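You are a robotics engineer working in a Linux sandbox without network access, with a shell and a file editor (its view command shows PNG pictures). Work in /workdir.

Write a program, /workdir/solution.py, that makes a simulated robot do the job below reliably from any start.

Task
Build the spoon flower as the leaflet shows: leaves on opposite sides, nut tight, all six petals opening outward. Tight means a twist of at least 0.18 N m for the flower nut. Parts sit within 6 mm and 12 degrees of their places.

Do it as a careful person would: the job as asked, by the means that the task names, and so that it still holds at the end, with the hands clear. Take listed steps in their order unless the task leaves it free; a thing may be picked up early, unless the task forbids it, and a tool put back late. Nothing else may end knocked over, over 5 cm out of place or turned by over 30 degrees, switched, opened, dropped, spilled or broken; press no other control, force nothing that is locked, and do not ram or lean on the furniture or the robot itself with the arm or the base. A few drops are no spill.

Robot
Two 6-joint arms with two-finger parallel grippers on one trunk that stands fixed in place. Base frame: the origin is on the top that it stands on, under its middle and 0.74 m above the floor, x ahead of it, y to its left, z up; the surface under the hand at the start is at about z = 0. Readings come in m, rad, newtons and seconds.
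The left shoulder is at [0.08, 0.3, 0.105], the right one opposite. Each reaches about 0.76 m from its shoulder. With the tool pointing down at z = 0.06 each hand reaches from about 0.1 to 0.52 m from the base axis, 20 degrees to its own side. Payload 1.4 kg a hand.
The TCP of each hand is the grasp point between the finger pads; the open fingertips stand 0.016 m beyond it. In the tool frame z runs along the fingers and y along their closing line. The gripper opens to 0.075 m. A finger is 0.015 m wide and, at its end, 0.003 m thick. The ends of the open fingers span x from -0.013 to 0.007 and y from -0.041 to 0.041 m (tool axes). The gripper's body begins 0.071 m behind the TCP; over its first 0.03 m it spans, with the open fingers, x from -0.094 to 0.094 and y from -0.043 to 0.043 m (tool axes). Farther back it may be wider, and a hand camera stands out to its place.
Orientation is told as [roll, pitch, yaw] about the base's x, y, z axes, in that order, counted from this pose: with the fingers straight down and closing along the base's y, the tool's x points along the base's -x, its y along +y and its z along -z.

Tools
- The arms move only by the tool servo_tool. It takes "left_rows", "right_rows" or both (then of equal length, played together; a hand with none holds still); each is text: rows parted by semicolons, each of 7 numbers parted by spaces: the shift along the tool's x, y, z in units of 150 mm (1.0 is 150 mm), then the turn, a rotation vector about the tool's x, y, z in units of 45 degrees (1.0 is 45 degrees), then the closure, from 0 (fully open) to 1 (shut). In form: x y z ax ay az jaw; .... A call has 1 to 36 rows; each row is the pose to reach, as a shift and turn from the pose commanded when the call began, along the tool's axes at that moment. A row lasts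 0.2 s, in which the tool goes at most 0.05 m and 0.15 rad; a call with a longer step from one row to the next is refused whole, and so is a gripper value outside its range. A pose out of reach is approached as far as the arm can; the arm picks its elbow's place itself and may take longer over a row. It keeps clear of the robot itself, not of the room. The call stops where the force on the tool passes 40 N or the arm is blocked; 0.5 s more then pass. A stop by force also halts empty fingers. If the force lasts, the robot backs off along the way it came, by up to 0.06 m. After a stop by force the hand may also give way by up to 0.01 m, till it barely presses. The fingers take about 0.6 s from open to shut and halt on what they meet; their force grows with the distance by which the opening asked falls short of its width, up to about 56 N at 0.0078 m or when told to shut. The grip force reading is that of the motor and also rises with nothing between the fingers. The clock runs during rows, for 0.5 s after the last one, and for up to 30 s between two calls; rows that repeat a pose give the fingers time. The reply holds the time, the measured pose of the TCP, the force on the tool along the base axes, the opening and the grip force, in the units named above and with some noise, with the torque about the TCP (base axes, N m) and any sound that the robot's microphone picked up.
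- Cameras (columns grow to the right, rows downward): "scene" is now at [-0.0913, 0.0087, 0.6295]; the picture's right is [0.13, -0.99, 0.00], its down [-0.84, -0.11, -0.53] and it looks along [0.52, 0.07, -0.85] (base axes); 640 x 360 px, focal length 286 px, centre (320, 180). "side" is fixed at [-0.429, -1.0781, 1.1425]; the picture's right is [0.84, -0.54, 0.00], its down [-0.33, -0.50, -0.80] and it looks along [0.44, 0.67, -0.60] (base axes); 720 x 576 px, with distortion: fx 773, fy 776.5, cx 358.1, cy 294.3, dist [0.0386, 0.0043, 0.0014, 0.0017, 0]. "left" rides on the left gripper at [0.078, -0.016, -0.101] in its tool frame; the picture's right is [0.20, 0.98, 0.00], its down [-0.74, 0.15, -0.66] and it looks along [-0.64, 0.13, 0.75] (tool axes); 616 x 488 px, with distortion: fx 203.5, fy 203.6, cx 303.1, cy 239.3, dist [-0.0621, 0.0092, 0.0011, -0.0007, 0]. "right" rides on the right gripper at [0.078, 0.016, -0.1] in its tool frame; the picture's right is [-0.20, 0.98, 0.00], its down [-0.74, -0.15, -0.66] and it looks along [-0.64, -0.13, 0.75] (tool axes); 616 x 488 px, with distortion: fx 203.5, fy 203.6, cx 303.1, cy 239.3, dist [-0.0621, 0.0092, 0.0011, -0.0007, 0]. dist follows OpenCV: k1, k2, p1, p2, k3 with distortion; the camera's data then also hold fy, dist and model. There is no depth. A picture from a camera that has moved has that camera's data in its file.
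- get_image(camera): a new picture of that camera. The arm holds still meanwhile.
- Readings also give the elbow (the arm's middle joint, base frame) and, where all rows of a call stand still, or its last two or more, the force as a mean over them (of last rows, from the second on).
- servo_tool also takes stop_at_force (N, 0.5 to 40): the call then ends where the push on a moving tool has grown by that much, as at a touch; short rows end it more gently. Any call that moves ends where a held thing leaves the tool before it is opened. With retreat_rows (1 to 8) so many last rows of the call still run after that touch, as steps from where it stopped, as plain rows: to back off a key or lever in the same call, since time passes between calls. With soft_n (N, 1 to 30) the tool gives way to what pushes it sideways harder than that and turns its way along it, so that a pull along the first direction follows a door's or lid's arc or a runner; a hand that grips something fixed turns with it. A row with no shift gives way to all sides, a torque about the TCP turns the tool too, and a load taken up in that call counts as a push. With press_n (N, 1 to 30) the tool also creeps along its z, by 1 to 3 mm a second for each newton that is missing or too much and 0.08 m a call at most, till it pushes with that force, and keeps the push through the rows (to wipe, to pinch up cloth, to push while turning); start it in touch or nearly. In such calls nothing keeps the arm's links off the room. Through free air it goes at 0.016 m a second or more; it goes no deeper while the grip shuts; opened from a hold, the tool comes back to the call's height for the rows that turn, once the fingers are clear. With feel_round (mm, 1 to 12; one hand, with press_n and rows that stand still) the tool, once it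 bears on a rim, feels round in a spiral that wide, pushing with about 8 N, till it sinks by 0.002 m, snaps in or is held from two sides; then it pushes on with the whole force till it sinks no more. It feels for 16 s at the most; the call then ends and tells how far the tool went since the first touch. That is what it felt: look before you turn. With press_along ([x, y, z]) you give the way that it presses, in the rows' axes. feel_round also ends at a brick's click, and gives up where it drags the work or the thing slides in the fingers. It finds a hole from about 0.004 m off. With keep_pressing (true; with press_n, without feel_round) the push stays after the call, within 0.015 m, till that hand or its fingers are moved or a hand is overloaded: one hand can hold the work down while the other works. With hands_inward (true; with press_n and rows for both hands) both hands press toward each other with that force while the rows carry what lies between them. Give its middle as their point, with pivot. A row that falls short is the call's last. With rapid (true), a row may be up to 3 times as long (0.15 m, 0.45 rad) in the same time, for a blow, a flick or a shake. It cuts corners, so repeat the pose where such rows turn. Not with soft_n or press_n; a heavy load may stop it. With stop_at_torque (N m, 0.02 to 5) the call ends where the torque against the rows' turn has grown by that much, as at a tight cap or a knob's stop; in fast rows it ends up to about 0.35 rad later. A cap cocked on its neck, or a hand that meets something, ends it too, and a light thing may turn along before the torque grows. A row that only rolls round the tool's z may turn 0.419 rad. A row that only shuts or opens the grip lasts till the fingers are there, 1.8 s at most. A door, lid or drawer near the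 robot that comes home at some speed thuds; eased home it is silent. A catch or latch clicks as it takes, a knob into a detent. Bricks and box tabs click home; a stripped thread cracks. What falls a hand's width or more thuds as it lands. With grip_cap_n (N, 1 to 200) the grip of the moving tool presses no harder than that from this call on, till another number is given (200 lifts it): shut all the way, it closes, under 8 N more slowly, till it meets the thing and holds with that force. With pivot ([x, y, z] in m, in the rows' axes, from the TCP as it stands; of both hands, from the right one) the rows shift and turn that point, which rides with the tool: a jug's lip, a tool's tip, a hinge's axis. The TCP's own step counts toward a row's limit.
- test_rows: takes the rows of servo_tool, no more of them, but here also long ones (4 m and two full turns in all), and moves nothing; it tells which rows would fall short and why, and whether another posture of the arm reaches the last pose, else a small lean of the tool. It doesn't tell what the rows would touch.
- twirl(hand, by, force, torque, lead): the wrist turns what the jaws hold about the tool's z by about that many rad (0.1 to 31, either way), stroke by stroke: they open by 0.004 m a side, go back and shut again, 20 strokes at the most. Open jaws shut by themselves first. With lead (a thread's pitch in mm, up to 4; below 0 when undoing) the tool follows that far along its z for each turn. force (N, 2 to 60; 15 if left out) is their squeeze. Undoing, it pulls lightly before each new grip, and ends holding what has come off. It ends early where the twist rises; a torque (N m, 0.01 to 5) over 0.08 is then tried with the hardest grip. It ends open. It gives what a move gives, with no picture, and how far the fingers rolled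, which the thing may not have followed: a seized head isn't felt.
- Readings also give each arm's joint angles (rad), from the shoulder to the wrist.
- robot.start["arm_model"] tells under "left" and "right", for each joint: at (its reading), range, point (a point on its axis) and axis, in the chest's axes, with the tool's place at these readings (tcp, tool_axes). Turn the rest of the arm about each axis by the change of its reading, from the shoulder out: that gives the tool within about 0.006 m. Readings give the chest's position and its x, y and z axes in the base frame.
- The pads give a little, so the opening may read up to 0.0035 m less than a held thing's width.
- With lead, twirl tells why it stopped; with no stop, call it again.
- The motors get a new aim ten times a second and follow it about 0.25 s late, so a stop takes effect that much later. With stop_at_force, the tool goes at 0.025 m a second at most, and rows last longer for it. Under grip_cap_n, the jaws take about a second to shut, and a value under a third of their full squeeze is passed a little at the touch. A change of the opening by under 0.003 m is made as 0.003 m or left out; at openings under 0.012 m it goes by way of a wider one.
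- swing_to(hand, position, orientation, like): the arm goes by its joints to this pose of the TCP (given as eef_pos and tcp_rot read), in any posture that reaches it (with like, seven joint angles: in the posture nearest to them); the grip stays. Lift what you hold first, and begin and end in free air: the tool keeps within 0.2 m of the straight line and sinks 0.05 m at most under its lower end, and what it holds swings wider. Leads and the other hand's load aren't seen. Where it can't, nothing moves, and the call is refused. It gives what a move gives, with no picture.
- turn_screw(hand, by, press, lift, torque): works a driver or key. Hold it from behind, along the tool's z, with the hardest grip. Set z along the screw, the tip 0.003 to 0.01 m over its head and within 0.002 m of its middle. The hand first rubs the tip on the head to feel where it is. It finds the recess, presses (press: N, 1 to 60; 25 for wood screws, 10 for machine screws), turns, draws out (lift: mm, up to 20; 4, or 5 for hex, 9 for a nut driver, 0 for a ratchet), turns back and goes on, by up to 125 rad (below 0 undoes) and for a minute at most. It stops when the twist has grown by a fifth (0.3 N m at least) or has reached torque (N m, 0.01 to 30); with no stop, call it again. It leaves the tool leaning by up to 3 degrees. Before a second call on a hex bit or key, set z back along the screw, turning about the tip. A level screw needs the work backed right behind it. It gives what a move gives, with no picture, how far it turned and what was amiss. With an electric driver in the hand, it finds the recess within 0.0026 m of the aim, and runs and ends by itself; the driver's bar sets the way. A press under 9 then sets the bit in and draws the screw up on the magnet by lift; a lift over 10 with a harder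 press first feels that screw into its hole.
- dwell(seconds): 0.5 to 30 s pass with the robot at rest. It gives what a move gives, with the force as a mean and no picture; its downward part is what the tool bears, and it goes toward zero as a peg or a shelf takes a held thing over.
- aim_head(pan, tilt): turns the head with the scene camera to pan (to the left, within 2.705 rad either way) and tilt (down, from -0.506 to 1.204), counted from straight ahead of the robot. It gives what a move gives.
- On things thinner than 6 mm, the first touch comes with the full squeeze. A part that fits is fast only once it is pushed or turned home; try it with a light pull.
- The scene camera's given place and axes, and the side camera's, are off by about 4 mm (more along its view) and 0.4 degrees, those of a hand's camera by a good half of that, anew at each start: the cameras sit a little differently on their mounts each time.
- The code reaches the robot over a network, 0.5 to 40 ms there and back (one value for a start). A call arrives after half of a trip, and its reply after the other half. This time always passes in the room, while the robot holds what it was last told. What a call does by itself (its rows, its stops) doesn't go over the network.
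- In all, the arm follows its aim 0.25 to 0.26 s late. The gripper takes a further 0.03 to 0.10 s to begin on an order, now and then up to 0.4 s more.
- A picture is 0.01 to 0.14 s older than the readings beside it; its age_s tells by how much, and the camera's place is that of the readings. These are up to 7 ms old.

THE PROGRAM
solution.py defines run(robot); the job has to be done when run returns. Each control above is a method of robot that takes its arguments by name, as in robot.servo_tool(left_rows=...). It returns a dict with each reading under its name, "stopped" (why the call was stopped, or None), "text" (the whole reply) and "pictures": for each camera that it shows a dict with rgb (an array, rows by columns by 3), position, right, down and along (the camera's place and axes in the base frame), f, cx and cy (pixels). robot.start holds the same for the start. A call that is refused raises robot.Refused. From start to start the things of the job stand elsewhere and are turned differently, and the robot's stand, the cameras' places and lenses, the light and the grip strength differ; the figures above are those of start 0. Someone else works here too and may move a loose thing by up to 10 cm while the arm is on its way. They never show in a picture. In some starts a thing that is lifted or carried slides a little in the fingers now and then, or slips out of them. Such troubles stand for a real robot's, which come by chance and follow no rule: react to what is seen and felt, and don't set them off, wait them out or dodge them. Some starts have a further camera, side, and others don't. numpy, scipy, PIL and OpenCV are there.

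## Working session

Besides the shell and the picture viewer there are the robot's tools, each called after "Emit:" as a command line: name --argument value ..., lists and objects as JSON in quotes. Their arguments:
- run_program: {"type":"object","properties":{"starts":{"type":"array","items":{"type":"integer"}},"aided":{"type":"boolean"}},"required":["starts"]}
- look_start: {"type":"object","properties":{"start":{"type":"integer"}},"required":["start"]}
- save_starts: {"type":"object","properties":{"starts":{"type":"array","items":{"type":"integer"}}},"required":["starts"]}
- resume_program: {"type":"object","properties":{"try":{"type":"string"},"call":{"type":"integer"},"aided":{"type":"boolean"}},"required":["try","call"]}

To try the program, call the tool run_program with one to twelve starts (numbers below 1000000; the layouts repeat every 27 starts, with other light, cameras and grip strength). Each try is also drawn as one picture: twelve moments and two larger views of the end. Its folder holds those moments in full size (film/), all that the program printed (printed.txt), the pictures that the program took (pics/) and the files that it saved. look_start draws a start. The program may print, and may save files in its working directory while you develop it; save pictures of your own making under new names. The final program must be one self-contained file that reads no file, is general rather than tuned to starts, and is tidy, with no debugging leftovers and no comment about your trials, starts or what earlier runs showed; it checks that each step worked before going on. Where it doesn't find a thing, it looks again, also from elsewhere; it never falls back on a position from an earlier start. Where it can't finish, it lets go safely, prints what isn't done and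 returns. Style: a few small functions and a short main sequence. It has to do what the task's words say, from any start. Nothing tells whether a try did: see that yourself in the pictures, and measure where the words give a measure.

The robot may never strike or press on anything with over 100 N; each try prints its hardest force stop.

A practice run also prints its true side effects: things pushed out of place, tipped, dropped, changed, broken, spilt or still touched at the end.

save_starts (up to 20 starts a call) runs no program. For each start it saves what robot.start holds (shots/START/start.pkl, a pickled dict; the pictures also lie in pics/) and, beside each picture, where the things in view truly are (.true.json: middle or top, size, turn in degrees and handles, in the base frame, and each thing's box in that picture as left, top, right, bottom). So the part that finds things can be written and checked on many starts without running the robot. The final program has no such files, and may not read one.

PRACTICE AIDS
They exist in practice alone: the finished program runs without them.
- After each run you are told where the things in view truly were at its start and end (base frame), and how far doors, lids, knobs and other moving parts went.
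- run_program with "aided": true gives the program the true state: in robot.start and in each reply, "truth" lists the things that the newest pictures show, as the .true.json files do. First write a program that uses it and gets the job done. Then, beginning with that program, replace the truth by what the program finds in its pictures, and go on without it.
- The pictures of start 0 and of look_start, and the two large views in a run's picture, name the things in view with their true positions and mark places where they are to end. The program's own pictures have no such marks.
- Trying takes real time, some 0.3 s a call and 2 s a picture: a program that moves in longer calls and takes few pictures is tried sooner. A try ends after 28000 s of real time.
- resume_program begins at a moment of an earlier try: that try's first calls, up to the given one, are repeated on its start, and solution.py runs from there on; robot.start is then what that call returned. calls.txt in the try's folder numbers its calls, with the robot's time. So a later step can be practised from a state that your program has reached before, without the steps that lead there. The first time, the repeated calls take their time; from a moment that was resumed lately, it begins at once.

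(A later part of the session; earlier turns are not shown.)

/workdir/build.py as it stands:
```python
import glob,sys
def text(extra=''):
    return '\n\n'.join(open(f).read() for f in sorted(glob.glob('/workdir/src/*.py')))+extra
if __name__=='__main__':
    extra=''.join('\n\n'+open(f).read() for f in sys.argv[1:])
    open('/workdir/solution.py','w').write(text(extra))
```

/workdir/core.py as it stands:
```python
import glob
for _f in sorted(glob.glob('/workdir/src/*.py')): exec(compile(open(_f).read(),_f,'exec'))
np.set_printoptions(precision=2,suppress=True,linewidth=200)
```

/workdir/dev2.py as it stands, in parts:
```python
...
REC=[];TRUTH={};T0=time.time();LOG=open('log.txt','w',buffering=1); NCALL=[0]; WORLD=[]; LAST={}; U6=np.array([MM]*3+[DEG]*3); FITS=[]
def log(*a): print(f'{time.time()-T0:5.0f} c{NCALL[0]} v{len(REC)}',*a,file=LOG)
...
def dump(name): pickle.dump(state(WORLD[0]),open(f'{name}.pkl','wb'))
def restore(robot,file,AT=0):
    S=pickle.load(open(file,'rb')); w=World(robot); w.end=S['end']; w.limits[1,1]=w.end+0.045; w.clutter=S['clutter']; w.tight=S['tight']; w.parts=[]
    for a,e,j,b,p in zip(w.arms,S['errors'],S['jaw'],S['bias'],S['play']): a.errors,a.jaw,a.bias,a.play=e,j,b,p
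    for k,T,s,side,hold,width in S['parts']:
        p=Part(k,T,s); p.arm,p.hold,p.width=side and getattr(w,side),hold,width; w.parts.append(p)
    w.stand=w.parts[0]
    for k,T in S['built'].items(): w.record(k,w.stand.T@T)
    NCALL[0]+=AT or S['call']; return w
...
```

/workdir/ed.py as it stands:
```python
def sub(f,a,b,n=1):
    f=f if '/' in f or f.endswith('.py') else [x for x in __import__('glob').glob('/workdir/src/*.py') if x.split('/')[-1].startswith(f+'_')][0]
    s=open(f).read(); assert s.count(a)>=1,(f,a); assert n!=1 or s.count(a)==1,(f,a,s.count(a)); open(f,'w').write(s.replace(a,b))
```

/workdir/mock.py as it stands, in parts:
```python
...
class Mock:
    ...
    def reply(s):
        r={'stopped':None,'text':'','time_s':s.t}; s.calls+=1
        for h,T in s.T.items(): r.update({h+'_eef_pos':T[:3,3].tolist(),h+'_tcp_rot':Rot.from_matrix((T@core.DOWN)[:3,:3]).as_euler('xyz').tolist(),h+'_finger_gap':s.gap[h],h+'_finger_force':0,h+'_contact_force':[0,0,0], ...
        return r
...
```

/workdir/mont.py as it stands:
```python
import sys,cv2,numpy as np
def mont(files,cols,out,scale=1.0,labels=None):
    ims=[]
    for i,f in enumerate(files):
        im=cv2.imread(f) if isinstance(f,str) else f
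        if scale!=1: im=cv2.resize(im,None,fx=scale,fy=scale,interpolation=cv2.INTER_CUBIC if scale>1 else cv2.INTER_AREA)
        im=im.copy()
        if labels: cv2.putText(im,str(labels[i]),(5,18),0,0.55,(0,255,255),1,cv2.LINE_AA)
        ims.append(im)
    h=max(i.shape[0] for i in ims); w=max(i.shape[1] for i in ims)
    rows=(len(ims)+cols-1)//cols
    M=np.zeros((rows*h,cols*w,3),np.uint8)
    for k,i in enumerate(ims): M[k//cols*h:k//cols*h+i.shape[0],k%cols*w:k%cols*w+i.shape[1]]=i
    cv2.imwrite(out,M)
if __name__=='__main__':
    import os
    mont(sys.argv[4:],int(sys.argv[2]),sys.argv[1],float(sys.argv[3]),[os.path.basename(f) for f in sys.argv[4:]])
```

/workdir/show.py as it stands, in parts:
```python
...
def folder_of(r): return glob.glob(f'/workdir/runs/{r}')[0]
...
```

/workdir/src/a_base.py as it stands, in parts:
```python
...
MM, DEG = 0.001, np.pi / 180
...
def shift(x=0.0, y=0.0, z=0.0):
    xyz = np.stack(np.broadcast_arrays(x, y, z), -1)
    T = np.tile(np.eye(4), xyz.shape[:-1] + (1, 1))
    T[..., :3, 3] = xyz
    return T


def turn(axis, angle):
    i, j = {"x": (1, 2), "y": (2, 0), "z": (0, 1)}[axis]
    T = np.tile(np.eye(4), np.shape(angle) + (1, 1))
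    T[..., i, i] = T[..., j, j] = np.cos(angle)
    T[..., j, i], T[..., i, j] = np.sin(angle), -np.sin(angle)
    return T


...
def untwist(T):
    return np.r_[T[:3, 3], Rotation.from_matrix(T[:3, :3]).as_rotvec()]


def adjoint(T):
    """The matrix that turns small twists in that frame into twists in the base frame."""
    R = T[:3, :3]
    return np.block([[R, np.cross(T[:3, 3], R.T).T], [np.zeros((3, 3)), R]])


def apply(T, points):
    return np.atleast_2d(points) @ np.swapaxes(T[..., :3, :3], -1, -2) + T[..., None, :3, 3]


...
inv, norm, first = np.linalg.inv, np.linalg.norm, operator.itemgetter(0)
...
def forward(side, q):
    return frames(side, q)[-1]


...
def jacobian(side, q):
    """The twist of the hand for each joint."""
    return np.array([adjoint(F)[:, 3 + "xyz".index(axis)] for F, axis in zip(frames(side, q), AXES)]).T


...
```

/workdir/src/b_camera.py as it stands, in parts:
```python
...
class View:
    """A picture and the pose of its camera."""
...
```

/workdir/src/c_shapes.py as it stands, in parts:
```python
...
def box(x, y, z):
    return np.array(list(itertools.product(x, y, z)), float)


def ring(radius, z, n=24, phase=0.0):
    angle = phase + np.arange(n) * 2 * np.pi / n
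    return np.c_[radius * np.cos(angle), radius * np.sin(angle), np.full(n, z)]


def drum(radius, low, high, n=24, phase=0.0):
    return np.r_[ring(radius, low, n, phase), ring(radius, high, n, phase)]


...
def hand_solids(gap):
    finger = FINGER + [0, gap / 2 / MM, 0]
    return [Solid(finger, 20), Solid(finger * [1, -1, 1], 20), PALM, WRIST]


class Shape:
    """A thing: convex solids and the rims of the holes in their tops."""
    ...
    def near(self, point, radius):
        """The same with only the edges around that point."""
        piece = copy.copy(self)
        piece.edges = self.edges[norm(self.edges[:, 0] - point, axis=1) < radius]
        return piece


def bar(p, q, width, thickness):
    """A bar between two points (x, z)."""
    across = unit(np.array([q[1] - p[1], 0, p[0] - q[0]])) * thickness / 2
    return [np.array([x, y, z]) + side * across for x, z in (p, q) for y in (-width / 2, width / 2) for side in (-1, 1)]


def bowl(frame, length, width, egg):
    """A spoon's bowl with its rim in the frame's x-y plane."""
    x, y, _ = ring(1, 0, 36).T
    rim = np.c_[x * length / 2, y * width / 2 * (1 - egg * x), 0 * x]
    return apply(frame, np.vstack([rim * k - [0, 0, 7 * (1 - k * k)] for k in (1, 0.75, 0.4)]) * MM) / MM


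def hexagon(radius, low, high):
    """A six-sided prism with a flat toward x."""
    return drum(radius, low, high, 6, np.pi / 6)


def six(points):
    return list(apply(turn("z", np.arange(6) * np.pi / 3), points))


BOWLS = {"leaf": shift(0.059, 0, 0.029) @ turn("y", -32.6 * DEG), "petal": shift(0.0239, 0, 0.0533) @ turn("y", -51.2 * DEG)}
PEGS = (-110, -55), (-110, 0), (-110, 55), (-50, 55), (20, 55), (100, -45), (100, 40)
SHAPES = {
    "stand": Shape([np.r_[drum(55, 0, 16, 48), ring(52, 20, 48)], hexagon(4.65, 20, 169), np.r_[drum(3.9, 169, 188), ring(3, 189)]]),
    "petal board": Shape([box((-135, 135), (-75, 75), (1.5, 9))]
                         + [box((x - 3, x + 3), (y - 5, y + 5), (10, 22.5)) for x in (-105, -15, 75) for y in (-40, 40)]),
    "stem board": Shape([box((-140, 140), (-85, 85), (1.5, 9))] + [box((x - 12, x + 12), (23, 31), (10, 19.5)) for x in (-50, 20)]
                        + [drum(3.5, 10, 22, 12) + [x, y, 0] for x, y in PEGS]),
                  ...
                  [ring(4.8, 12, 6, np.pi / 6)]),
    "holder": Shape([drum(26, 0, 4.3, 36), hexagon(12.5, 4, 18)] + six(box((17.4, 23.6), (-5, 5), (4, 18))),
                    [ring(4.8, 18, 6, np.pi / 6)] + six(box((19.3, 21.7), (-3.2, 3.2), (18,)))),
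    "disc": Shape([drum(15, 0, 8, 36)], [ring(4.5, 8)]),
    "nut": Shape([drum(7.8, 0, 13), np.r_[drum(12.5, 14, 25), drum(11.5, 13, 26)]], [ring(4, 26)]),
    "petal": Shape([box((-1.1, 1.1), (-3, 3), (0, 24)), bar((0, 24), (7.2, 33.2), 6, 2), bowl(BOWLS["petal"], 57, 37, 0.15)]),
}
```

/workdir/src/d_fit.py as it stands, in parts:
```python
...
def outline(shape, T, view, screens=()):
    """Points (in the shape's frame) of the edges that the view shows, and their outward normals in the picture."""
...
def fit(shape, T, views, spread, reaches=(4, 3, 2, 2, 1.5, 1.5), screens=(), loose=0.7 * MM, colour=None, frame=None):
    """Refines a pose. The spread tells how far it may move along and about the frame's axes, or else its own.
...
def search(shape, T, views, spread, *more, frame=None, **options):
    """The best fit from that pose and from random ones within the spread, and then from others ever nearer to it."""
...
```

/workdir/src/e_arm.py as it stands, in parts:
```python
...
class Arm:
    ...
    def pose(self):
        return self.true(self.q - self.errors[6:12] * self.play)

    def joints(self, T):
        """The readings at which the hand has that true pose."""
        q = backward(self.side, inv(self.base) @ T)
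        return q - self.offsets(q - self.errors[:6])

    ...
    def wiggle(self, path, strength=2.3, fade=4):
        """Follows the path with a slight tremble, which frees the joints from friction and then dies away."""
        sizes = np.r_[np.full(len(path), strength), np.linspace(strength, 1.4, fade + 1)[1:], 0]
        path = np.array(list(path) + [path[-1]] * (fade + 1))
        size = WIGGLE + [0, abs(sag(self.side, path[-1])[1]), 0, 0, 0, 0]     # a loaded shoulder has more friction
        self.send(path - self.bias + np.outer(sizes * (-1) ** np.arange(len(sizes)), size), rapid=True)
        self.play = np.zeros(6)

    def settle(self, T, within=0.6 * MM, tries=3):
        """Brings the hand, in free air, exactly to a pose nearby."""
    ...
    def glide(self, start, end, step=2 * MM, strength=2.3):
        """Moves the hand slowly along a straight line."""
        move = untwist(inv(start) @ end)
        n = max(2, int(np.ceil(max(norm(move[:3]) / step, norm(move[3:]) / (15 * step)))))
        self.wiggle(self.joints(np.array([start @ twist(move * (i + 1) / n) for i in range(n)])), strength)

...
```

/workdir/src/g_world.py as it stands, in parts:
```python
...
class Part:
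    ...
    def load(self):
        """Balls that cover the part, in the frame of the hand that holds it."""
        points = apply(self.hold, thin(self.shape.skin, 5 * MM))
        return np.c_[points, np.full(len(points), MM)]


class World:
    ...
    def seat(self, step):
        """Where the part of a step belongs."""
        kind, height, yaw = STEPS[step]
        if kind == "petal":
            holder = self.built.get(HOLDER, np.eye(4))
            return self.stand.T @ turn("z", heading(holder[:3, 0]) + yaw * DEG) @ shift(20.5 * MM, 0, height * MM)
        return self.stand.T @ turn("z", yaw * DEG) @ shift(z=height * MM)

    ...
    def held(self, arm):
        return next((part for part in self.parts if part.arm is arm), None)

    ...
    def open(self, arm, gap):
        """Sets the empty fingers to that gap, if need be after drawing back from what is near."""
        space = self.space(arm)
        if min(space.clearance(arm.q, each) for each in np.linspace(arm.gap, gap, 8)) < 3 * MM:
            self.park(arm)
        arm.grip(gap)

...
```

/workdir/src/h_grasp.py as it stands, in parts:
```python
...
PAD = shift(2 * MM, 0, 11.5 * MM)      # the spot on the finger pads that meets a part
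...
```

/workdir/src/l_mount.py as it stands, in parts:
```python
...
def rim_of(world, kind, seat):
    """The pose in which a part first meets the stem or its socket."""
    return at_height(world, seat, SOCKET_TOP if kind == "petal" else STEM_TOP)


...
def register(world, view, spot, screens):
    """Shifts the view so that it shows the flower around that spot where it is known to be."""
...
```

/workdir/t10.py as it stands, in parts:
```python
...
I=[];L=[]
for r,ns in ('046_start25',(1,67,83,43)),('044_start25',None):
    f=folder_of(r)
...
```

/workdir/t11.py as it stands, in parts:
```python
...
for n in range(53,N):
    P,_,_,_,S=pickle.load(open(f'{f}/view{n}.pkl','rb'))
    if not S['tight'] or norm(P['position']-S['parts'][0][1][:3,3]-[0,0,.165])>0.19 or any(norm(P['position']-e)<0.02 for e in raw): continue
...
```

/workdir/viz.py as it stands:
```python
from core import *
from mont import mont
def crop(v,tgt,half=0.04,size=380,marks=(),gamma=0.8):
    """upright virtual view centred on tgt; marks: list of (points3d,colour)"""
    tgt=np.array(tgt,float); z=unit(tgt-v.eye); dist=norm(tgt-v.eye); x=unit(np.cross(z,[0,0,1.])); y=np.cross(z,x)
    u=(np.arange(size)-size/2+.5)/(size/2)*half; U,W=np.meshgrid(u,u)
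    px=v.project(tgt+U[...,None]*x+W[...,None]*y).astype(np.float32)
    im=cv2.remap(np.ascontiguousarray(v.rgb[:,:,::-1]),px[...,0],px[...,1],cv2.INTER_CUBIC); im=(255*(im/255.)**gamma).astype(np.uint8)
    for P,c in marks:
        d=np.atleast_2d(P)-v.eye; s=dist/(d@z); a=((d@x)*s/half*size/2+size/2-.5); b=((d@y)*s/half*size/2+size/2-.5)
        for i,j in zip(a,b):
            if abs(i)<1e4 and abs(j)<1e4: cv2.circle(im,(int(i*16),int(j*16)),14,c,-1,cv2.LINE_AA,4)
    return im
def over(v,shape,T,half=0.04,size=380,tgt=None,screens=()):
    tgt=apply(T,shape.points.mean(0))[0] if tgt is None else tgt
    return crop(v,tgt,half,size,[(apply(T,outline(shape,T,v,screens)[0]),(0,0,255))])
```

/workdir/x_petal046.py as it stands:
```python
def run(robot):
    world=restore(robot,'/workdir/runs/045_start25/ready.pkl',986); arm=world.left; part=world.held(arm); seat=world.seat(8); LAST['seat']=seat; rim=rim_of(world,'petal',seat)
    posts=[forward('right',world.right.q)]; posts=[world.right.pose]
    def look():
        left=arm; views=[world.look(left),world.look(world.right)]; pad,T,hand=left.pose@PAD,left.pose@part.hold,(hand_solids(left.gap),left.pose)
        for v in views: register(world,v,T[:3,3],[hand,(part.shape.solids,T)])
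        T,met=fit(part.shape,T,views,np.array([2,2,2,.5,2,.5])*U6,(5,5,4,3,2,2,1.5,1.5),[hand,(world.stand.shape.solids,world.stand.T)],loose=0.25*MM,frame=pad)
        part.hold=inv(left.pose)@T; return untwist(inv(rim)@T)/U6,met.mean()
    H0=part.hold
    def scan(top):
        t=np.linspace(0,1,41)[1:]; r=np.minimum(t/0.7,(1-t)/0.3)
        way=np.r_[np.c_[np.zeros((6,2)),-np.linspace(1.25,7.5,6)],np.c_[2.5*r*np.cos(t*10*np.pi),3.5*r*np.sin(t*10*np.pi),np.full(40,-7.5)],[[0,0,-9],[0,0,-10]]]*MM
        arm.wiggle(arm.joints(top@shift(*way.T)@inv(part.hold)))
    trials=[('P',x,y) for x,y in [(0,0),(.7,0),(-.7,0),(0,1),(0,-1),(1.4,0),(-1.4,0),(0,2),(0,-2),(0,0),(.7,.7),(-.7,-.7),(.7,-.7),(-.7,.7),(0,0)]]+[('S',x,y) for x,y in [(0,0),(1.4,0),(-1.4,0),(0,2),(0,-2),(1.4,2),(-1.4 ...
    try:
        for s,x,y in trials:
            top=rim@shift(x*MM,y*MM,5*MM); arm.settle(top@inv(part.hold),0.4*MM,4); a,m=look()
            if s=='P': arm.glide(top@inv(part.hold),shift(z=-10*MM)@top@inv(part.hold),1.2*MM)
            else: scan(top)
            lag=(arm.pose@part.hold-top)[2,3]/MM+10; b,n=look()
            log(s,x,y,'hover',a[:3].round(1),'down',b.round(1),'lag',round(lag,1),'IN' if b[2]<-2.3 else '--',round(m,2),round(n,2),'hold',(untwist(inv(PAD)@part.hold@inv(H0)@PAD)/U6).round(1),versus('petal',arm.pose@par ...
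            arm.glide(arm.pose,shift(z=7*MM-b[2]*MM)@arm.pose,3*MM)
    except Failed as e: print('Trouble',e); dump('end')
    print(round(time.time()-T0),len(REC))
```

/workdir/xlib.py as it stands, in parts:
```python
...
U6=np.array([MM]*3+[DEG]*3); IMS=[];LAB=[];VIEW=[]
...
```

```bash
cd /workdir; cut -c1-130 runs/047*/log.txt
```

```text
    7 c11 v1 free [-0.09  0.04  0.14 -0.22  0.03 -0.  ] [-0.4, -0.6, 0.6] [ 199.58 -123.13   20.58]
    8 c12 v1 free [-0.15 -0.05  0.08 -0.13 -0.06 -0.1 ] [-0.4, 0.2, -0.2] [ 199.6  -123.1    12.16]
    9 c13 v1 STOP servo_tool stopped in row 4 (right hand): the force on the tool passed its limit at 40 N (the readings are from 
    9 c14 v1 the right arm stopped: stopped in row 4 (right hand): the force on the tool passed its limit at 40 N (the readings ar
   12 c17 v1 free [-0.01  0.28  0.13 -0.4  -0.19  0.01] [0.9, -0.3, 1.0] [127.   -32.53  21.13]
   13 c18 v1 free [ 0.02  0.17  0.34 -0.6  -0.19  0.38] [0.3, 0.1, 1.0] [127.37 -32.    13.6 ]
   14 c19 v1 press [ 0.84  3.65  2.23 -5.9   1.18 -0.96] [0.1, -12.9, 25.4] [125.34 -35.04   4.9 ]
   14 c20 v1 STOP servo_tool stopped in row 4 (right hand): the force on the tool passed its limit at 48 N (the readings are from 
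   14 c21 v1 the right arm stopped: stopped in row 4 (right hand): the force on the tool passed its limit at 48 N (the readings ar
   17 c25 v1 free [ 0.01  0.03  0.01 -0.47 -0.39  0.06] [-1.2, -0.1, 1.3] [163.59 -68.31  18.83]
   18 c26 v1 free [-0.04  0.18  0.29 -0.37 -0.55  0.03] [-1.0, 0.9, 1.2] [165.43 -66.9   12.75]
   18 c27 v1 STOP servo_tool None {'left_contact_force': [-0.5, 0.3, -0.4], 'left_wrist_torque': [0.01, 0.05, -0.02], 'left_finger
   19 c28 v1 the right arm stopped: out of reach
   22 c32 v1 free [-0.09  0.12  0.16 -0.11 -0.11  0.13] [0.1, 0.1, 0.7] [172.82 -17.47  21.26]
   23 c33 v1 free [ 0.01  0.2   0.07 -0.03 -0.03  0.28] [-0.1, 1.9, -0.1] [173.07 -17.75  13.28]
   24 c34 v1 press [-0.09  2.08  1.21 -2.65 -0.39  0.56] [0.9, 0.7, 9.4] [173.11 -18.81   2.53]
   25 c35 v1 press [-0.19  3.78  2.21 -4.71 -0.66  0.89] [-0.7, 0.6, 16.2] [173.44 -18.01   1.5 ]
   26 c36 v1 press [-0.58  3.77  2.08 -5.1   0.77  1.01] [-1.6, 0.9, 16.6] [174.27 -18.32   1.33]
   27 c37 v1 press [-0.07  3.47  1.91 -5.84 -0.99  0.93] [0.4, 0.0, 14.2] [172.82 -17.46   1.44]
   29 c38 v1 press [-0.01  3.63  2.44 -4.48 -1.96  0.71] [1.2, 2.6, 18.2] [171.1  -17.33   1.35]
   30 c39 v1 press [-0.47  4.06  2.5  -3.66 -0.37  0.61] [-0.1, 3.0, 18.8] [173.49 -18.59   1.57]
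   31 c40 v1 free [-0.09 -0.28 -0.87  0.61 -0.08  0.21] [-1.0, 0.0, -0.8] [171.83 -20.45  25.35]
   34 c44 v1 free [-0.14 -0.15  0.19 -0.38 -0.07 -0.12] [-0.1, 1.9, 0.9] [141.35 -21.89  19.53]
   35 c45 v1 free [-0.34  0.25  0.21 -0.49 -0.26 -0.1 ] [0.1, -0.2, 0.8] [140.97 -21.47  13.29]
   36 c46 v1 STOP servo_tool stopped in row 5 (right hand): the force on the tool passed its limit at 40 N (the readings are from 
   36 c47 v1 the right arm stopped: stopped in row 5 (right hand): the force on the tool passed its limit at 40 N (the readings ar
```

```bash
cd /workdir; cat > t12.py <<'E'
from core import *
import pickle
from scipy.optimize import least_squares
D=[d for d in pickle.load(open('runs/047_start25/press.pkl','rb')) if d[0]=='press']; S=[]
for _,c,q,F,M in D:
    T=forward('right',q); tip=T@shift(z=.016); J=(adjoint(shift(*-tip[:3,3]))@jacobian('right',q))[:3]
    tau=jacobian('right',q).T@np.r_[F,np.array(M)+np.cross(T[:3,3],F)]
    print('dq',(c-q)/DEG,'tau(F)',-J.T@F,'tau(all)',-tau,'K',-tau/(c-q)); S.append((J,c-q,np.array(F)))
def res(x):
    K=np.exp(x[:6]); return np.concatenate([np.r_[(-J.T@x[6+3*i:9+3*i]/K-d)/(0.25*DEG),(x[6+3*i:9+3*i]-F)/1.0] for i,(J,d,F) in enumerate(S)]+[(x[:6]-np.log([80,80,80,20,10,10]))/1.0])
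r=least_squares(res,np.r_[np.log([80,80,80,20,10,10]),np.concatenate([s[2] for s in S])]); print(np.exp(r.x[:6]),r.fun.std(),np.sqrt(np.diag(inv(r.jac.T@r.jac)))[:6])
E
OMP_NUM_THREADS=1 python3 t12.py
```

```text
dq [ 0.84  3.65  2.23 -5.9   1.18 -0.96] tau(F) [ 0.87  5.23  3.65 -0.65  0.73 -0.07] tau(all) [ 1.02  5.    3.42 -0.87  0.4  -0.24] K [69.54 78.53 87.84  8.47 19.49 14.12]
dq [-0.09  2.08  1.21 -2.65 -0.39  0.56] tau(F) [ 0.18  2.77  1.82 -0.49 -0.28  0.07] tau(all) [ 0.21  2.8   1.85 -0.46 -0.2   0.04] K [-142.59   77.08   87.37   10.03   29.41    4.52]
dq [-0.19  3.78  2.21 -4.71 -0.66  0.89] tau(F) [-0.27  4.67  2.75 -1.13 -0.12  0.18] tau(all) [-0.28  4.67  2.75 -1.13 -0.07  0.2 ] K [82.6  70.77 71.24 13.73  5.94 13.17]
dq [-0.58  3.77  2.08 -5.1   0.77  1.01] tau(F) [-0.56  4.78  2.78 -1.2   0.11  0.2 ] tau(all) [-0.62  4.78  2.78 -1.2   0.17  0.29] K [61.67 72.71 76.67 13.44 12.82 16.11]
dq [-0.07  3.47  1.91 -5.84 -0.99  0.93] tau(F) [ 0.11  4.07  2.24 -1.15 -0.32  0.17] tau(all) [ 0.13  4.1   2.26 -1.13 -0.28  0.17] K [-100.47   67.56   68.02   11.05   15.98   10.31]
dq [-0.01  3.63  2.44 -4.48 -1.96  0.71] tau(F) [ 0.05  5.48  3.91 -0.65 -0.45  0.08] tau(all) [ 0.05  5.43  3.87 -0.7  -0.38  0.12] K [-496.26   85.71   90.63    8.89   11.19    9.59]
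dq [-0.47  4.06  2.5  -3.66 -0.37  0.61] tau(F) [-0.37  5.65  4.13 -0.57 -0.14  0.08] tau(all) [-0.39  5.67  4.15 -0.55 -0.05  0.12] K [46.96 80.02 95.2   8.61  7.97 11.16]
[80.1  76.04 83.56  9.96 16.41  8.46] 0.5362571249916736 [0.23 0.04 0.06 0.11 0.2  0.17]
```

```bash
cd /workdir; cp -r src old/src_v5
python3 - <<'E'
from ed import *
sub('c','''    return apply(frame, np.vstack([rim * k - [0, 0, 7 * (1 - k * k)] for k in (1, 0.75, 0.4)]) * MM) / MM''','''    return apply(frame, np.vstack([rim * k - [0, 0, 8.3 * (1 - k ** 2.2)] for k in (1, 0.85, 0.6, 0.25)]) * MM) / MM''')
sub('c','''"petal": shift(0.0239, 0, 0.0533) @ turn("y", -51.2 * DEG)}''','''"petal": shift(0.0238, 0, 0.0539) @ turn("y", -50.7 * DEG)}''')
sub('c','''    "holder": Shape([drum(26, 0, 4.3, 36), hexagon(12.5, 4, 18)] + six(box((17.4, 23.6), (-5, 5), (4, 18))),
                    [ring(4.8, 18, 6, np.pi / 6)] + six(box((19.3, 21.7), (-3.2, 3.2), (18,)))),''','''    "holder": Shape([drum(26.8, 0, 4.4, 36), hexagon(12.5, 4, 18)] + six(box((17.8, 24.2), (-5.3, 5.3), (4.3, 18.3))),
                    [ring(4.8, 18, 6, np.pi / 6)]),''')
sub('c','''Shape([box((-1.1, 1.1), (-3, 3), (0, 24)), bar((0, 24), (7.2, 33.2), 6, 2), bowl(BOWLS["petal"], 57, 37, 0.15)])''','''Shape([box((-1, 1), (-3.2, 3.2), (0, 24.8)), bar((0, 24.8), (7.3, 32.8), 6.2, 1.8), bowl(BOWLS["petal"], 57.8, 36.5, 0.13)])''')
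sub('g','shift(20.5 * MM, 0, height * MM)','shift(21 * MM, 0, height * MM)')
E
cat > t13.py <<'E'
"""replay the measures of run 046 with the present shapes"""
from show import *
U=np.repeat([MM,DEG],3); f=folder_of('046_start25'); W=restore('runs/045_start25/ready.pkl'); hold0=W.held(W.left).hold; rim=rim_of(W,'petal',W.seat(8)); I=[];L=[]
shape=SHAPES['petal']; tip=shape.near(np.zeros(3),22*MM); flower=(W.stand.shape.solids,W.stand.T)
def load(n):
    p,a,b,e,S=pickle.load(open(f'{f}/view{n}.pkl','rb'))
    for arm,q,play in zip(W.arms,S['q'],S['play']): arm.q,arm.play=q,play
    return View(dict(p,rgb=cv2.imdecode(p['rgb'],1)),getattr(W,a[0]),b)
hold=hold0
for n in range(0,112,2):
    V=[load(n),load(n+1)]; left=W.left; pad,T,hand=left.pose@PAD,left.pose@hold,(hand_solids(left.gap),left.pose)
    seen=[register(W,v,T[:3,3],[hand,(shape.solids,T)]) for v in V]
    T1,m1=fit(shape,T,V,np.array([2,2,2,2,3,2])*U,(5,4,3,2,2,1.5,1.5),[hand,flower],loose=0.25*MM,frame=pad)
    T2=shift(*(T1-T)[:3,3])@T
    T2,m2=fit(tip,T2,V,np.array([1,1,1,.01,.01,.01])*U,(2,2,1.5,1.5),[hand,flower],loose=0.1*MM)
    print(n,'hover' if n%4==0 else 'down ','enc',untwist(inv(rim)@T)[:3]/MM,'all',(untwist(inv(rim)@T1)/U).round(1),'tip',untwist(inv(rim)@T2)[:3]/MM,'tip-enc',(inv(rim)@T2-inv(rim)@T)[:3,3]/MM,np.array(seen+[m1.mean(),m2.mean()]))
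    if n in(0,2,42,66,82,106):
        for v in V: I.append(crop(v,rim[:3,3]+[0,0,.005],0.018,300,[(apply(W.stand.T,outline(W.stand.shape,W.stand.T,v,[(shape.solids,T2)])[0]),(0,255,0)),(apply(T2,outline(shape,T2,v,[flower])[0]),(0,0,255))])); L.append(str(n))
mont(I,4,'v/a.png',1,L)
E
time OMP_NUM_THREADS=1 timeout 300 python3 -u t13.py | cut -c1-170
```

```text
0 hover enc [-0.23 -0.25  5.02] all [ 0.1  0.4  4.3 -1.3  0.1 -3.3] tip [0.43 0.46 3.75] tip-enc [ 0.66  0.71 -1.26] [0.55 0.55 0.48 0.42]
2 down  enc [-1.   -0.31  0.38] all [-0.5  1.   0.1  0.3 -0.  -1.4] tip [-0.86  0.95  0.05] tip-enc [ 0.14  1.27 -0.33] [0.53 0.56 0.44 0.34]
4 hover enc [-0.26 -1.87  5.28] all [ 0.3 -0.8  4.7 -0.7 -0.2 -1.3] tip [ 0.38 -0.69  4.47] tip-enc [ 0.64  1.18 -0.81] [0.52 0.54 0.42 0.34]
6 down  enc [-0.69 -0.42  0.5 ] all [-0.2  0.6 -0.1 -0.1  0.4 -1.8] tip [-0.21  0.48 -0.17] tip-enc [ 0.47  0.9  -0.67] [0.52 0.55 0.44 0.35]
8 hover enc [-2.85 -2.22  5.9 ] all [-2.2 -1.3  5.2 -1.   0.3 -1.8] tip [-2.45 -1.36  4.62] tip-enc [ 0.4   0.87 -1.29] [0.55 0.54 0.48 0.41]
10 down  enc [-2.98 -0.29  1.52] all [-3.1  0.4  1.2  0.5  1.  -1.6] tip [-3.4   0.35  1.04] tip-enc [-0.42  0.64 -0.48] [0.54 0.54 0.49 0.46]
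12 hover enc [-1.48 -0.05  4.52] all [-0.8  1.2  4.1  0.1  1.  -0.3] tip [-0.96  1.07  3.84] tip-enc [ 0.52  1.12 -0.68] [0.55 0.54 0.42 0.39]
14 down  enc [-1.37  0.74  1.02] all [-1.1  1.5  0.7 -0.7  1.5 -1.4] tip [-1.2   1.52  0.49] tip-enc [ 0.17  0.78 -0.53] [0.53 0.57 0.45 0.39]
16 hover enc [-1.07 -2.38  4.67] all [ 0.2 -1.2  4.  -0.6  0.4 -1. ] tip [ 0.03 -1.36  3.46] tip-enc [ 1.11  1.01 -1.21] [0.53 0.55 0.49 0.38]
18 down  enc [-1.49 -0.39  0.89] all [-1.   1.   0.4  1.1  0.7  1.6] tip [-1.04  0.98  0.03] tip-enc [ 0.44  1.37 -0.86] [0.53 0.54 0.46 0.36]
20 hover enc [-0.17 -1.36  5.82] all [ 0.5 -0.3  4.9 -0.5  0.7 -0.9] tip [ 0.15 -0.41  4.63] tip-enc [ 0.32  0.95 -1.2 ] [0.52 0.54 0.52 0.36]
22 down  enc [-0.4  -0.05  0.53] all [ 0.2  0.9 -0.  -0.5  1.3 -1. ] tip [ 0.32  0.8  -0.04] tip-enc [ 0.71  0.85 -0.57] [0.53 0.56 0.51 0.34]
24 hover enc [-2.3  -2.11  4.76] all [-1.9 -1.1  4.  -1.   1.  -0.6] tip [-2.22 -1.12  3.99] tip-enc [ 0.08  0.98 -0.76] [0.54 0.53 0.51 0.4 ]
26 down  enc [-3.76 -0.05  1.78] all [-2.8  1.1  1.1  0.1  1.2  0.1] tip [-2.95  0.88  0.94] tip-enc [ 0.81  0.93 -0.84] [0.53 0.57 0.48 0.42]
28 hover enc [-1.98  0.31  5.26] all [-1.2  1.2  4.5 -0.8  0.8 -0.9] tip [-1.51  1.09  4.36] tip-enc [ 0.48  0.78 -0.89] [0.53 0.55 0.55 0.42]
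30 down  enc [-2.92  2.18  1.5 ] all [-2.2  3.2  1.  -0.   1.5 -0.3] tip [-2.16  3.24  1.06] tip-enc [ 0.75  1.06 -0.44] [0.53 0.56 0.51 0.44]
32 hover enc [-1.11 -2.5   5.9 ] all [-1.3 -2.1  5.  -0.5  1.1 -0.7] tip [-1.73 -1.98  5.02] tip-enc [-0.62  0.52 -0.88] [0.54 0.54 0.51 0.47]
34 down  enc [-1.88 -1.09  1.39] all [-1.4  0.2  0.6  0.9  0.8  0.2] tip [-1.74  0.21  0.64] tip-enc [ 0.14  1.3  -0.75] [0.53 0.55 0.53 0.35]
36 hover enc [-0.3  -2.56  3.63] all [-0.1 -1.6  2.6 -0.6  0.6  0.3] tip [-0.54 -1.76  2.71] tip-enc [-0.24  0.8  -0.93] [0.54 0.55 0.52 0.39]
38 down  enc [-0.31  0.75  1.22] all [-0.8  1.4  0.7 -0.4  1.7 -0.2] tip [-0.64  1.29  0.82] tip-enc [-0.34  0.54 -0.4 ] [0.54 0.56 0.5  0.37]
40 hover enc [-0.27 -0.68  5.33] all [ 0.2  0.2  4.3 -0.8  0.8 -0.4] tip [-0.11  0.19  4.02] tip-enc [ 0.16  0.87 -1.31] [0.51 0.55 0.56 0.35]
42 down  enc [-0.44 -0.55 -0.05] all [ 0.2  0.5 -0.5 -0.2  1.6  0.3] tip [ 0.1   0.43 -0.57] tip-enc [ 0.55  0.98 -0.52] [0.53 0.55 0.47 0.34]
44 hover enc [-1.99 -2.49  4.52] all [-2.3 -1.9  3.9 -1.   1.2 -0.6] tip [-2.62 -1.8   4.03] tip-enc [-0.63  0.7  -0.48] [0.55 0.55 0.5  0.45]
46 down  enc [-2.86 -2.1   1.4 ] all [-2.4 -1.6  0.8  0.   1.1  0.6] tip [-2.64 -1.62  1.01] tip-enc [ 0.22  0.48 -0.39] [0.51 0.54 0.51 0.37]
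48 hover enc [-0.83 -3.54  3.94] all [-0.2 -2.7  2.8 -0.9  1.2  0.6] tip [-0.52 -2.8   2.8 ] tip-enc [ 0.31  0.75 -1.15] [0.55 0.55 0.49 0.42]
50 down  enc [-0.66 -1.28  0.23] all [-0.1 -0.3 -0.4  0.2  1.5  1.5] tip [-0.32 -0.39 -0.43] tip-enc [ 0.34  0.89 -0.66] [0.51 0.56 0.46 0.4 ]
52 hover enc [-1.68  0.1   5.41] all [-1.5  0.2  4.6 -0.9  1.1 -1. ] tip [-1.78  0.33  4.51] tip-enc [-0.1   0.24 -0.9 ] [0.53 0.55 0.55 0.42]
54 down  enc [-3.26  1.17  1.6 ] all [-2.1  2.1  1.   0.9  1.3 -0.4] tip [-2.39  1.95  0.96] tip-enc [ 0.86  0.78 -0.64] [0.54 0.58 0.55 0.4 ]
56 hover enc [-2.27 -0.92  5.36] all [-2.1 -0.5  4.6 -0.7  1.3 -0.7] tip [-2.38 -0.36  4.59] tip-enc [-0.11  0.55 -0.78] [0.53 0.55 0.52 0.47]
58 down  enc [-2.27  0.92  1.51] all [-1.6  1.8  0.7  0.9  0.7  0.5] tip [-2.12  1.8   0.73] tip-enc [ 0.15  0.88 -0.78] [0.55 0.57 0.54 0.35]
60 hover enc [-0.39 -0.89  5.14] all [-0.9 -0.6  4.4 -0.8  1.5 -0.9] tip [-1.26 -0.29  4.68] tip-enc [-0.87  0.59 -0.46] [0.53 0.55 0.54 0.42]
62 down  enc [-0.73  0.82  0.15] all [ 0.2  1.2 -0.2  0.1  1.3  1.1] tip [ 0.52  1.23 -0.18] tip-enc [ 1.25  0.42 -0.34] [0.53 0.56 0.43 0.32]
64 hover enc [-0.5  -0.65  5.81] all [-0.3 -0.7  5.4 -0.8  1.2 -0.5] tip [-0.74 -0.7   5.48] tip-enc [-0.24 -0.05 -0.33] [0.53 0.54 0.55 0.44]
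66 down  enc [ 0.56  0.67 -4.67] all [ 1.4  1.3 -5.7  0.3  0.1 -0.1] tip [ 1.21  1.38 -5.66] tip-enc [ 0.64  0.72 -0.99] [0.5  0.56 0.53 0.26]
68 hover enc [-1.86 -0.48  5.08] all [-1.1  0.1  4.4 -0.4  0.7 -0.5] tip [-1.67 -0.04  4.4 ] tip-enc [ 0.19  0.44 -0.68] [0.54 0.54 0.55 0.41]
70 down  enc [-3.39 -0.35  1.65] all [-2.5 -1.4  1.1 -0.4  1.   1.1] tip [-2.73 -1.53  1.08] tip-enc [ 0.66 -1.17 -0.57] [0.54 0.56 0.51 0.37]
72 hover enc [-1.22  2.75  5.32] all [-0.9  1.4  4.7  0.1  1.  -0. ] tip [-1.15  1.43  4.39] tip-enc [ 0.07 -1.32 -0.93] [0.52 0.55 0.49 0.44]
74 down  enc [-2.16  5.87  1.95] all [-2.3  3.9  1.5  1.   1.6  0.2] tip [-2.56  3.82  1.45] tip-enc [-0.4  -2.05 -0.5 ] [0.52 0.53 0.4  0.37]
76 hover enc [ 0.37 -0.1   4.8 ] all [ 1.5 -1.2  3.9  1.4 -0.3 -0.8] tip [ 1.79 -1.06  3.77] tip-enc [ 1.42 -0.96 -1.03] [0.53 0.52 0.43 0.27]
78 down  enc [-1.55  1.12  1.46] all [-0.9  0.2  0.9  2.4  0.5  0.8] tip [-0.72  0.24  1.1 ] tip-enc [ 0.82 -0.88 -0.36] [0.51 0.55 0.54 0.33]
80 hover enc [0.52 3.97 6.15] all [ 1.6  2.7  5.7  0.7 -0.  -0.9] tip [1.26 2.81 5.46] tip-enc [ 0.73 -1.16 -0.69] [0.47 0.54 0.45 0.35]
82 down  enc [ 1.3   3.3  -6.33] all [ 2.1  2.3 -7.2  2.  -0.7  0.2] tip [ 1.6   2.29 -7.21] tip-enc [ 0.3  -1.01 -0.87] [0.5  0.57 0.43 0.42]
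84 hover enc [-1.56  0.24  5.57] all [-1.6 -1.6  5.1  1.   0.6  0.4] tip [-1.96 -1.56  4.92] tip-enc [-0.39 -1.8  -0.66] [0.52 0.52 0.46 0.46]
86 down  enc [-2.79  0.78  1.26] all [-2.7  0.5  0.6  3.7  0.3  1.2] tip [-2.85  0.51  0.6 ] tip-enc [-0.05 -0.27 -0.66] [0.47 0.53 0.38 0.26]
88 hover enc [-0.36  7.14  5.03] all [ 0.5  7.2  4.9  3.5 -0.4 -1. ] tip [0.8  7.27 5.12] tip-enc [1.17 0.13 0.09] [0.47 0.54 0.36 0.28]
90 down  enc [-0.22  8.1   1.67] all [-0.3  8.1  1.5  4.9  0.4  0.4] tip [-0.3   8.19  1.38] tip-enc [-0.07  0.08 -0.29] [0.48 0.54 0.33 0.31]
92 hover enc [-1.24  2.7   6.04] all [-0.7  2.2  5.6  5.4 -1.  -0.6] tip [-0.42  2.03  5.72] tip-enc [ 0.82 -0.67 -0.32] [0.51 0.51 0.29 0.29]
94 down  enc [-1.27  5.48  2.2 ] all [-0.1  6.1  1.7  7.9 -0.8 -0.6] tip [-0.32  6.15  1.62] tip-enc [ 0.95  0.67 -0.58] [0.54 0.53 0.31 0.3 ]
96 hover enc [3.02 5.91 5.05] all [ 3.6  5.7  4.7  5.5 -1.1 -2.5] tip [3.11 5.45 4.53] tip-enc [ 0.09 -0.46 -0.52] [0.47 0.5  0.33 0.29]
98 down  enc [1.11 6.51 0.19] all [ 1.7  6.2 -0.1  6.  -0.8 -1.1] tip [ 1.88  6.18 -0.11] tip-enc [ 0.77 -0.33 -0.3 ] [0.46 0.53 0.35 0.25]
100 hover enc [-2.97  6.06  6.06] all [-3.3  5.6  5.8  7.1 -1.6  1.3] tip [-3.27  5.6   5.41] tip-enc [-0.3  -0.46 -0.65] [0.52 0.51 0.31 0.29]
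102 down  enc [-3.62  6.    2.1 ] all [-3.4  6.1  1.7  7.5 -1.3 -2.1] tip [-3.81  6.02  1.59] tip-enc [-0.19  0.02 -0.51] [0.5  0.5  0.32 0.31]
104 hover enc [-0.76  3.65  6.31] all [-0.   4.2  6.   7.4 -1.5 -0.2] tip [-0.76  4.1   6.14] tip-enc [ 0.    0.45 -0.17] [0.5  0.5  0.29 0.37]
106 down  enc [-0.87  3.53 -2.57] all [-0.1  3.7 -2.6  6.9 -1.1 -1.4] tip [-0.19  3.61 -2.58] tip-enc [ 0.68  0.07 -0.01] [0.51 0.52 0.34 0.28]
108 hover enc [-2.15  9.45  5.96] all [-1.9 10.   5.5  7.2 -0.5 -0. ] tip [-2.53  9.89  5.5 ] tip-enc [-0.38  0.44 -0.46] [0.51 0.49 0.27 0.3 ]
110 down  enc [-3.46 10.31  1.64] all [-3.3  9.9  1.2  6.7  1.1 -1.7] tip [-3.83  9.85  1.29] tip-enc [-0.37 -0.45 -0.35] [0.51 0.49 0.29 0.28]
real	0m16.853s
user	0m16.699s
sys	0m0.146s
```

View /workdir/v/a.png

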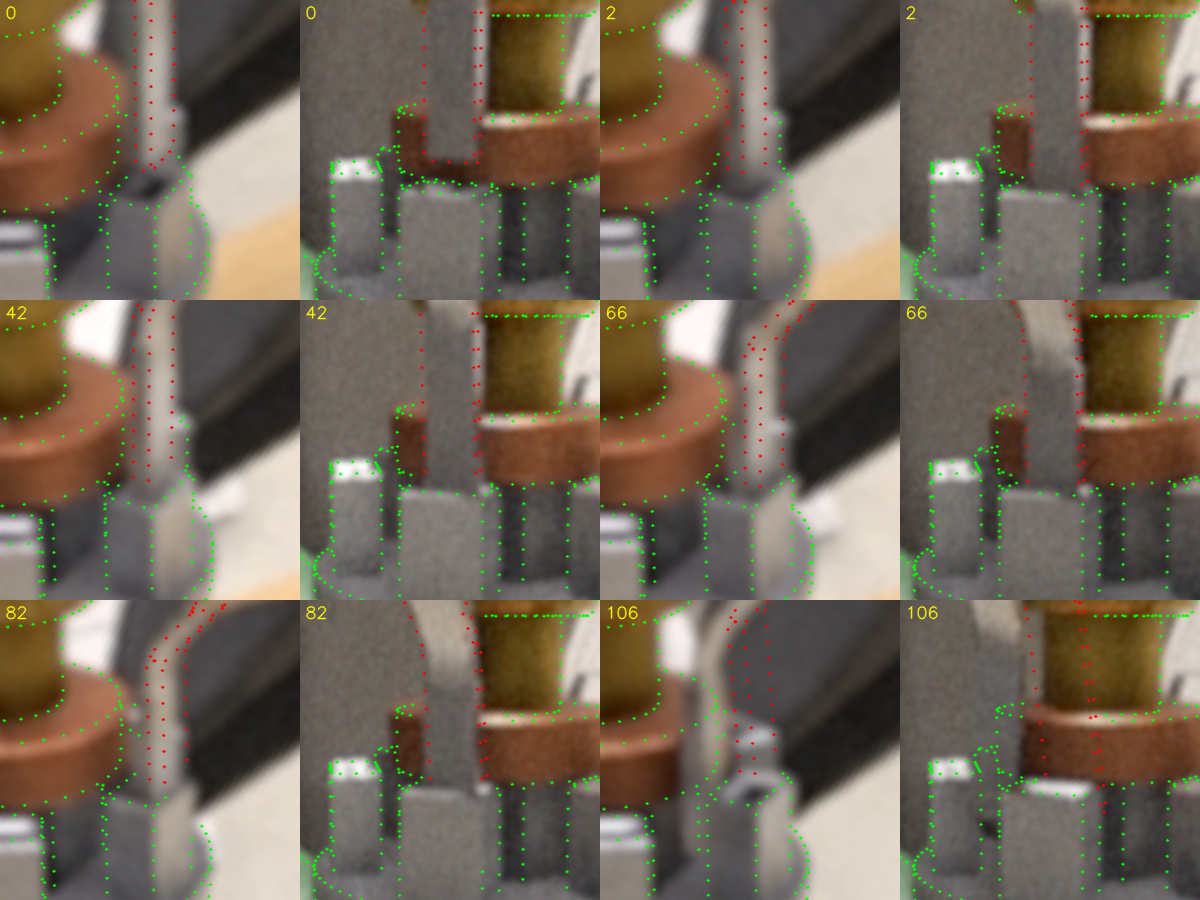

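```bash
cd /workdir; cat > x1.py <<'E'
STIFFNESS=np.array([80,80,80,10,10,10.])
def run(robot):
    world=restore(robot,'/workdir/runs/045_start25/ready.pkl',986); arm=world.left; part=world.held(arm); seat=world.seat(8); LAST['seat']=seat; rim=rim_of(world,'petal',seat); H0=part.hold
    def look():
        left=arm; views=[world.look(left),world.look(world.right)]; pad,T,hand=left.pose@PAD,left.pose@part.hold,(hand_solids(left.gap),left.pose)
        for v in views: register(world,v,T[:3,3],[hand,(part.shape.solids,T)])
        S,met=search(part.shape,T,views,np.array([1.5,1.5,1.5,1,3,1])*U6,(5,4,3,2,2,1.5,1.5),[hand,(world.stand.shape.solids,world.stand.T)],loose=0.25*MM,frame=pad)
        return (inv(rim)@S-inv(rim)@T)[:3,3]/MM,met.mean()
    def press(top,F,strength):
        way=shift(z=-np.r_[np.linspace(1,5,5),np.full(9,5)]*MM)@top; q=arm.joints(way@inv(part.hold))
        lean=-(adjoint(shift(*-way[-1,:3,3]))@jacobian(arm.side,q[-1]))[2]/STIFFNESS
        arm.wiggle(q+np.outer(np.r_[np.zeros(5),np.linspace(0,F,5)[1:],np.full(5,F)],lean),strength)
    P=[(0,0),(1,0),(-1,0),(0,1),(0,-1),(1.7,0),(-1.7,0),(0,1.7),(0,-1.7),(1.2,1.2),(-1.2,-1.2),(1.2,-1.2),(-1.2,1.2)]
    trials=[(1.5,2.3,x,y) for x,y in P]+[(3,1.6,x,y) for x,y in P]
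    try:
        for i,(F,st,x,y) in enumerate(trials):
            top=rim@shift((x+.5)*MM,(y+.5)*MM,4*MM); arm.settle(top@inv(part.hold),0.4*MM,4); a=untwist(inv(rim)@arm.pose@part.hold)/U6
            seen=look() if i%3==0 else ''
            press(top,F,st); T=arm.pose@part.hold; b=untwist(inv(rim)@T)/U6
            log(F,x,y,'hover',a[:3].round(1),'down',b.round(1),'IN' if b[2]<-2.5 else '--',seen,arm.reply['left_contact_force'])
            if i in(0,1,2,13): world.look(arm); world.look(world.right)
            low=shift(*(T-rim)[:3,3])@rim; arm.wiggle(arm.joints(np.array([low@inv(part.hold)]*2)),fade=0); arm.glide(low@inv(part.hold),shift(z=(6-b[2])*MM)@low@inv(part.hold),3*MM)
    except Failed as e: print('Trouble',e); dump('end')
    print(round(time.time()-T0),len(REC))
E
python3 build.py dev2.py x1.py
```

```text
(no output)
```

Emit:
resume_program --try "045_start25" --call 987 --aided true

```text
start 25: the program ran to its end; ended at 3030 s after 202 calls; force stops 0; side effects: sf petal5 is still touched; picture: runs/048_start25/film.png
truly, at the start (base frame, m): stem sleeve middle [0.086, 0.112, 0.018], turned 22.0 degrees; stem sleeve middle [0.141, 0.072, 0.018], turned -142.0 degrees; stem sleeve middle [0.304, -0.023, 0.028], turned 31.0 degrees; spoon leaf middle [0.197, 0.145, 0.012], turned 96.0 degrees; spoon leaf middle [0.434, -0.151, 0.022], turned 9.0 degrees; petal holder middle [0.315, -0.252, 0.009], turned -32.0 degrees; centre disc middle [0.519, -0.215, 0.004], turned -156.0 degrees; spoon petal middle [0.496, 0.159, 0.003], turned -26.0 degrees; spoon petal middle [0.246, 0.361, 0.007], turned 100.0 degrees; spoon petal middle [0.519, 0.287, 0.004], turned 118.0 degrees; spoon petal middle [0.389, 0.23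, 0.011], turned 91.0 degrees; spoon petal middle [0.431, 0.383, 0.003], turned 166.0 degrees; spoon petal middle [0.452, 0.284, 0.013], turned -15.0 degrees; flower nut middle [0.462, 0.095, 0.013], turned -166.0 degrees; spool nut middle [0.38, -0.4, 0.098], turned -90.0 degrees; petal board middle [0.37, 0.28, 0.012], turned -90.0 degrees
truly, at the end (base frame, m): stem sleeve middle [0.36, 0.095, 0.038], turned 9.0 degrees; stem sleeve middle [0.36, 0.096, 0.086], turned -58.0 degrees; stem sleeve middle [0.36, 0.094, 0.134], turned 69.0 degrees; spoon leaf middle [0.361, 0.134, 0.127], turned 88.0 degrees; spoon leaf middle [0.36, 0.057, 0.079], turned -90.0 degrees; petal holder middle [0.36, 0.095, 0.161], turned 25.0 degrees; centre disc middle [0.36, 0.095, 0.174], turned 96.0 degrees; spoon petal middle [0.496, 0.159, 0.003], turned -26.0 degrees; spoon petal middle [0.246, 0.361, 0.007], turned 100.0 degrees; spoon petal middle [0.519, 0.287, 0.004], turned 118.0 degrees; spoon petal middle [0.389, 0.23, 0.011], turned 91.0 degrees; spoon petal middle [0.431, 0.383, 0.003], turned 166.0 degrees; spoon petal middle [0.327, 0.073, 0.214], turned -154.0 degrees; flower nut middle [0.36, 0.095, 0.191], turned 80.0 degrees; flower stand middle [0.36, 0.095, 0.095], turned -90.0 degrees; stem parts board middle [0.363, -0.072, 0.011], turned -92.0 degrees
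269 26
```

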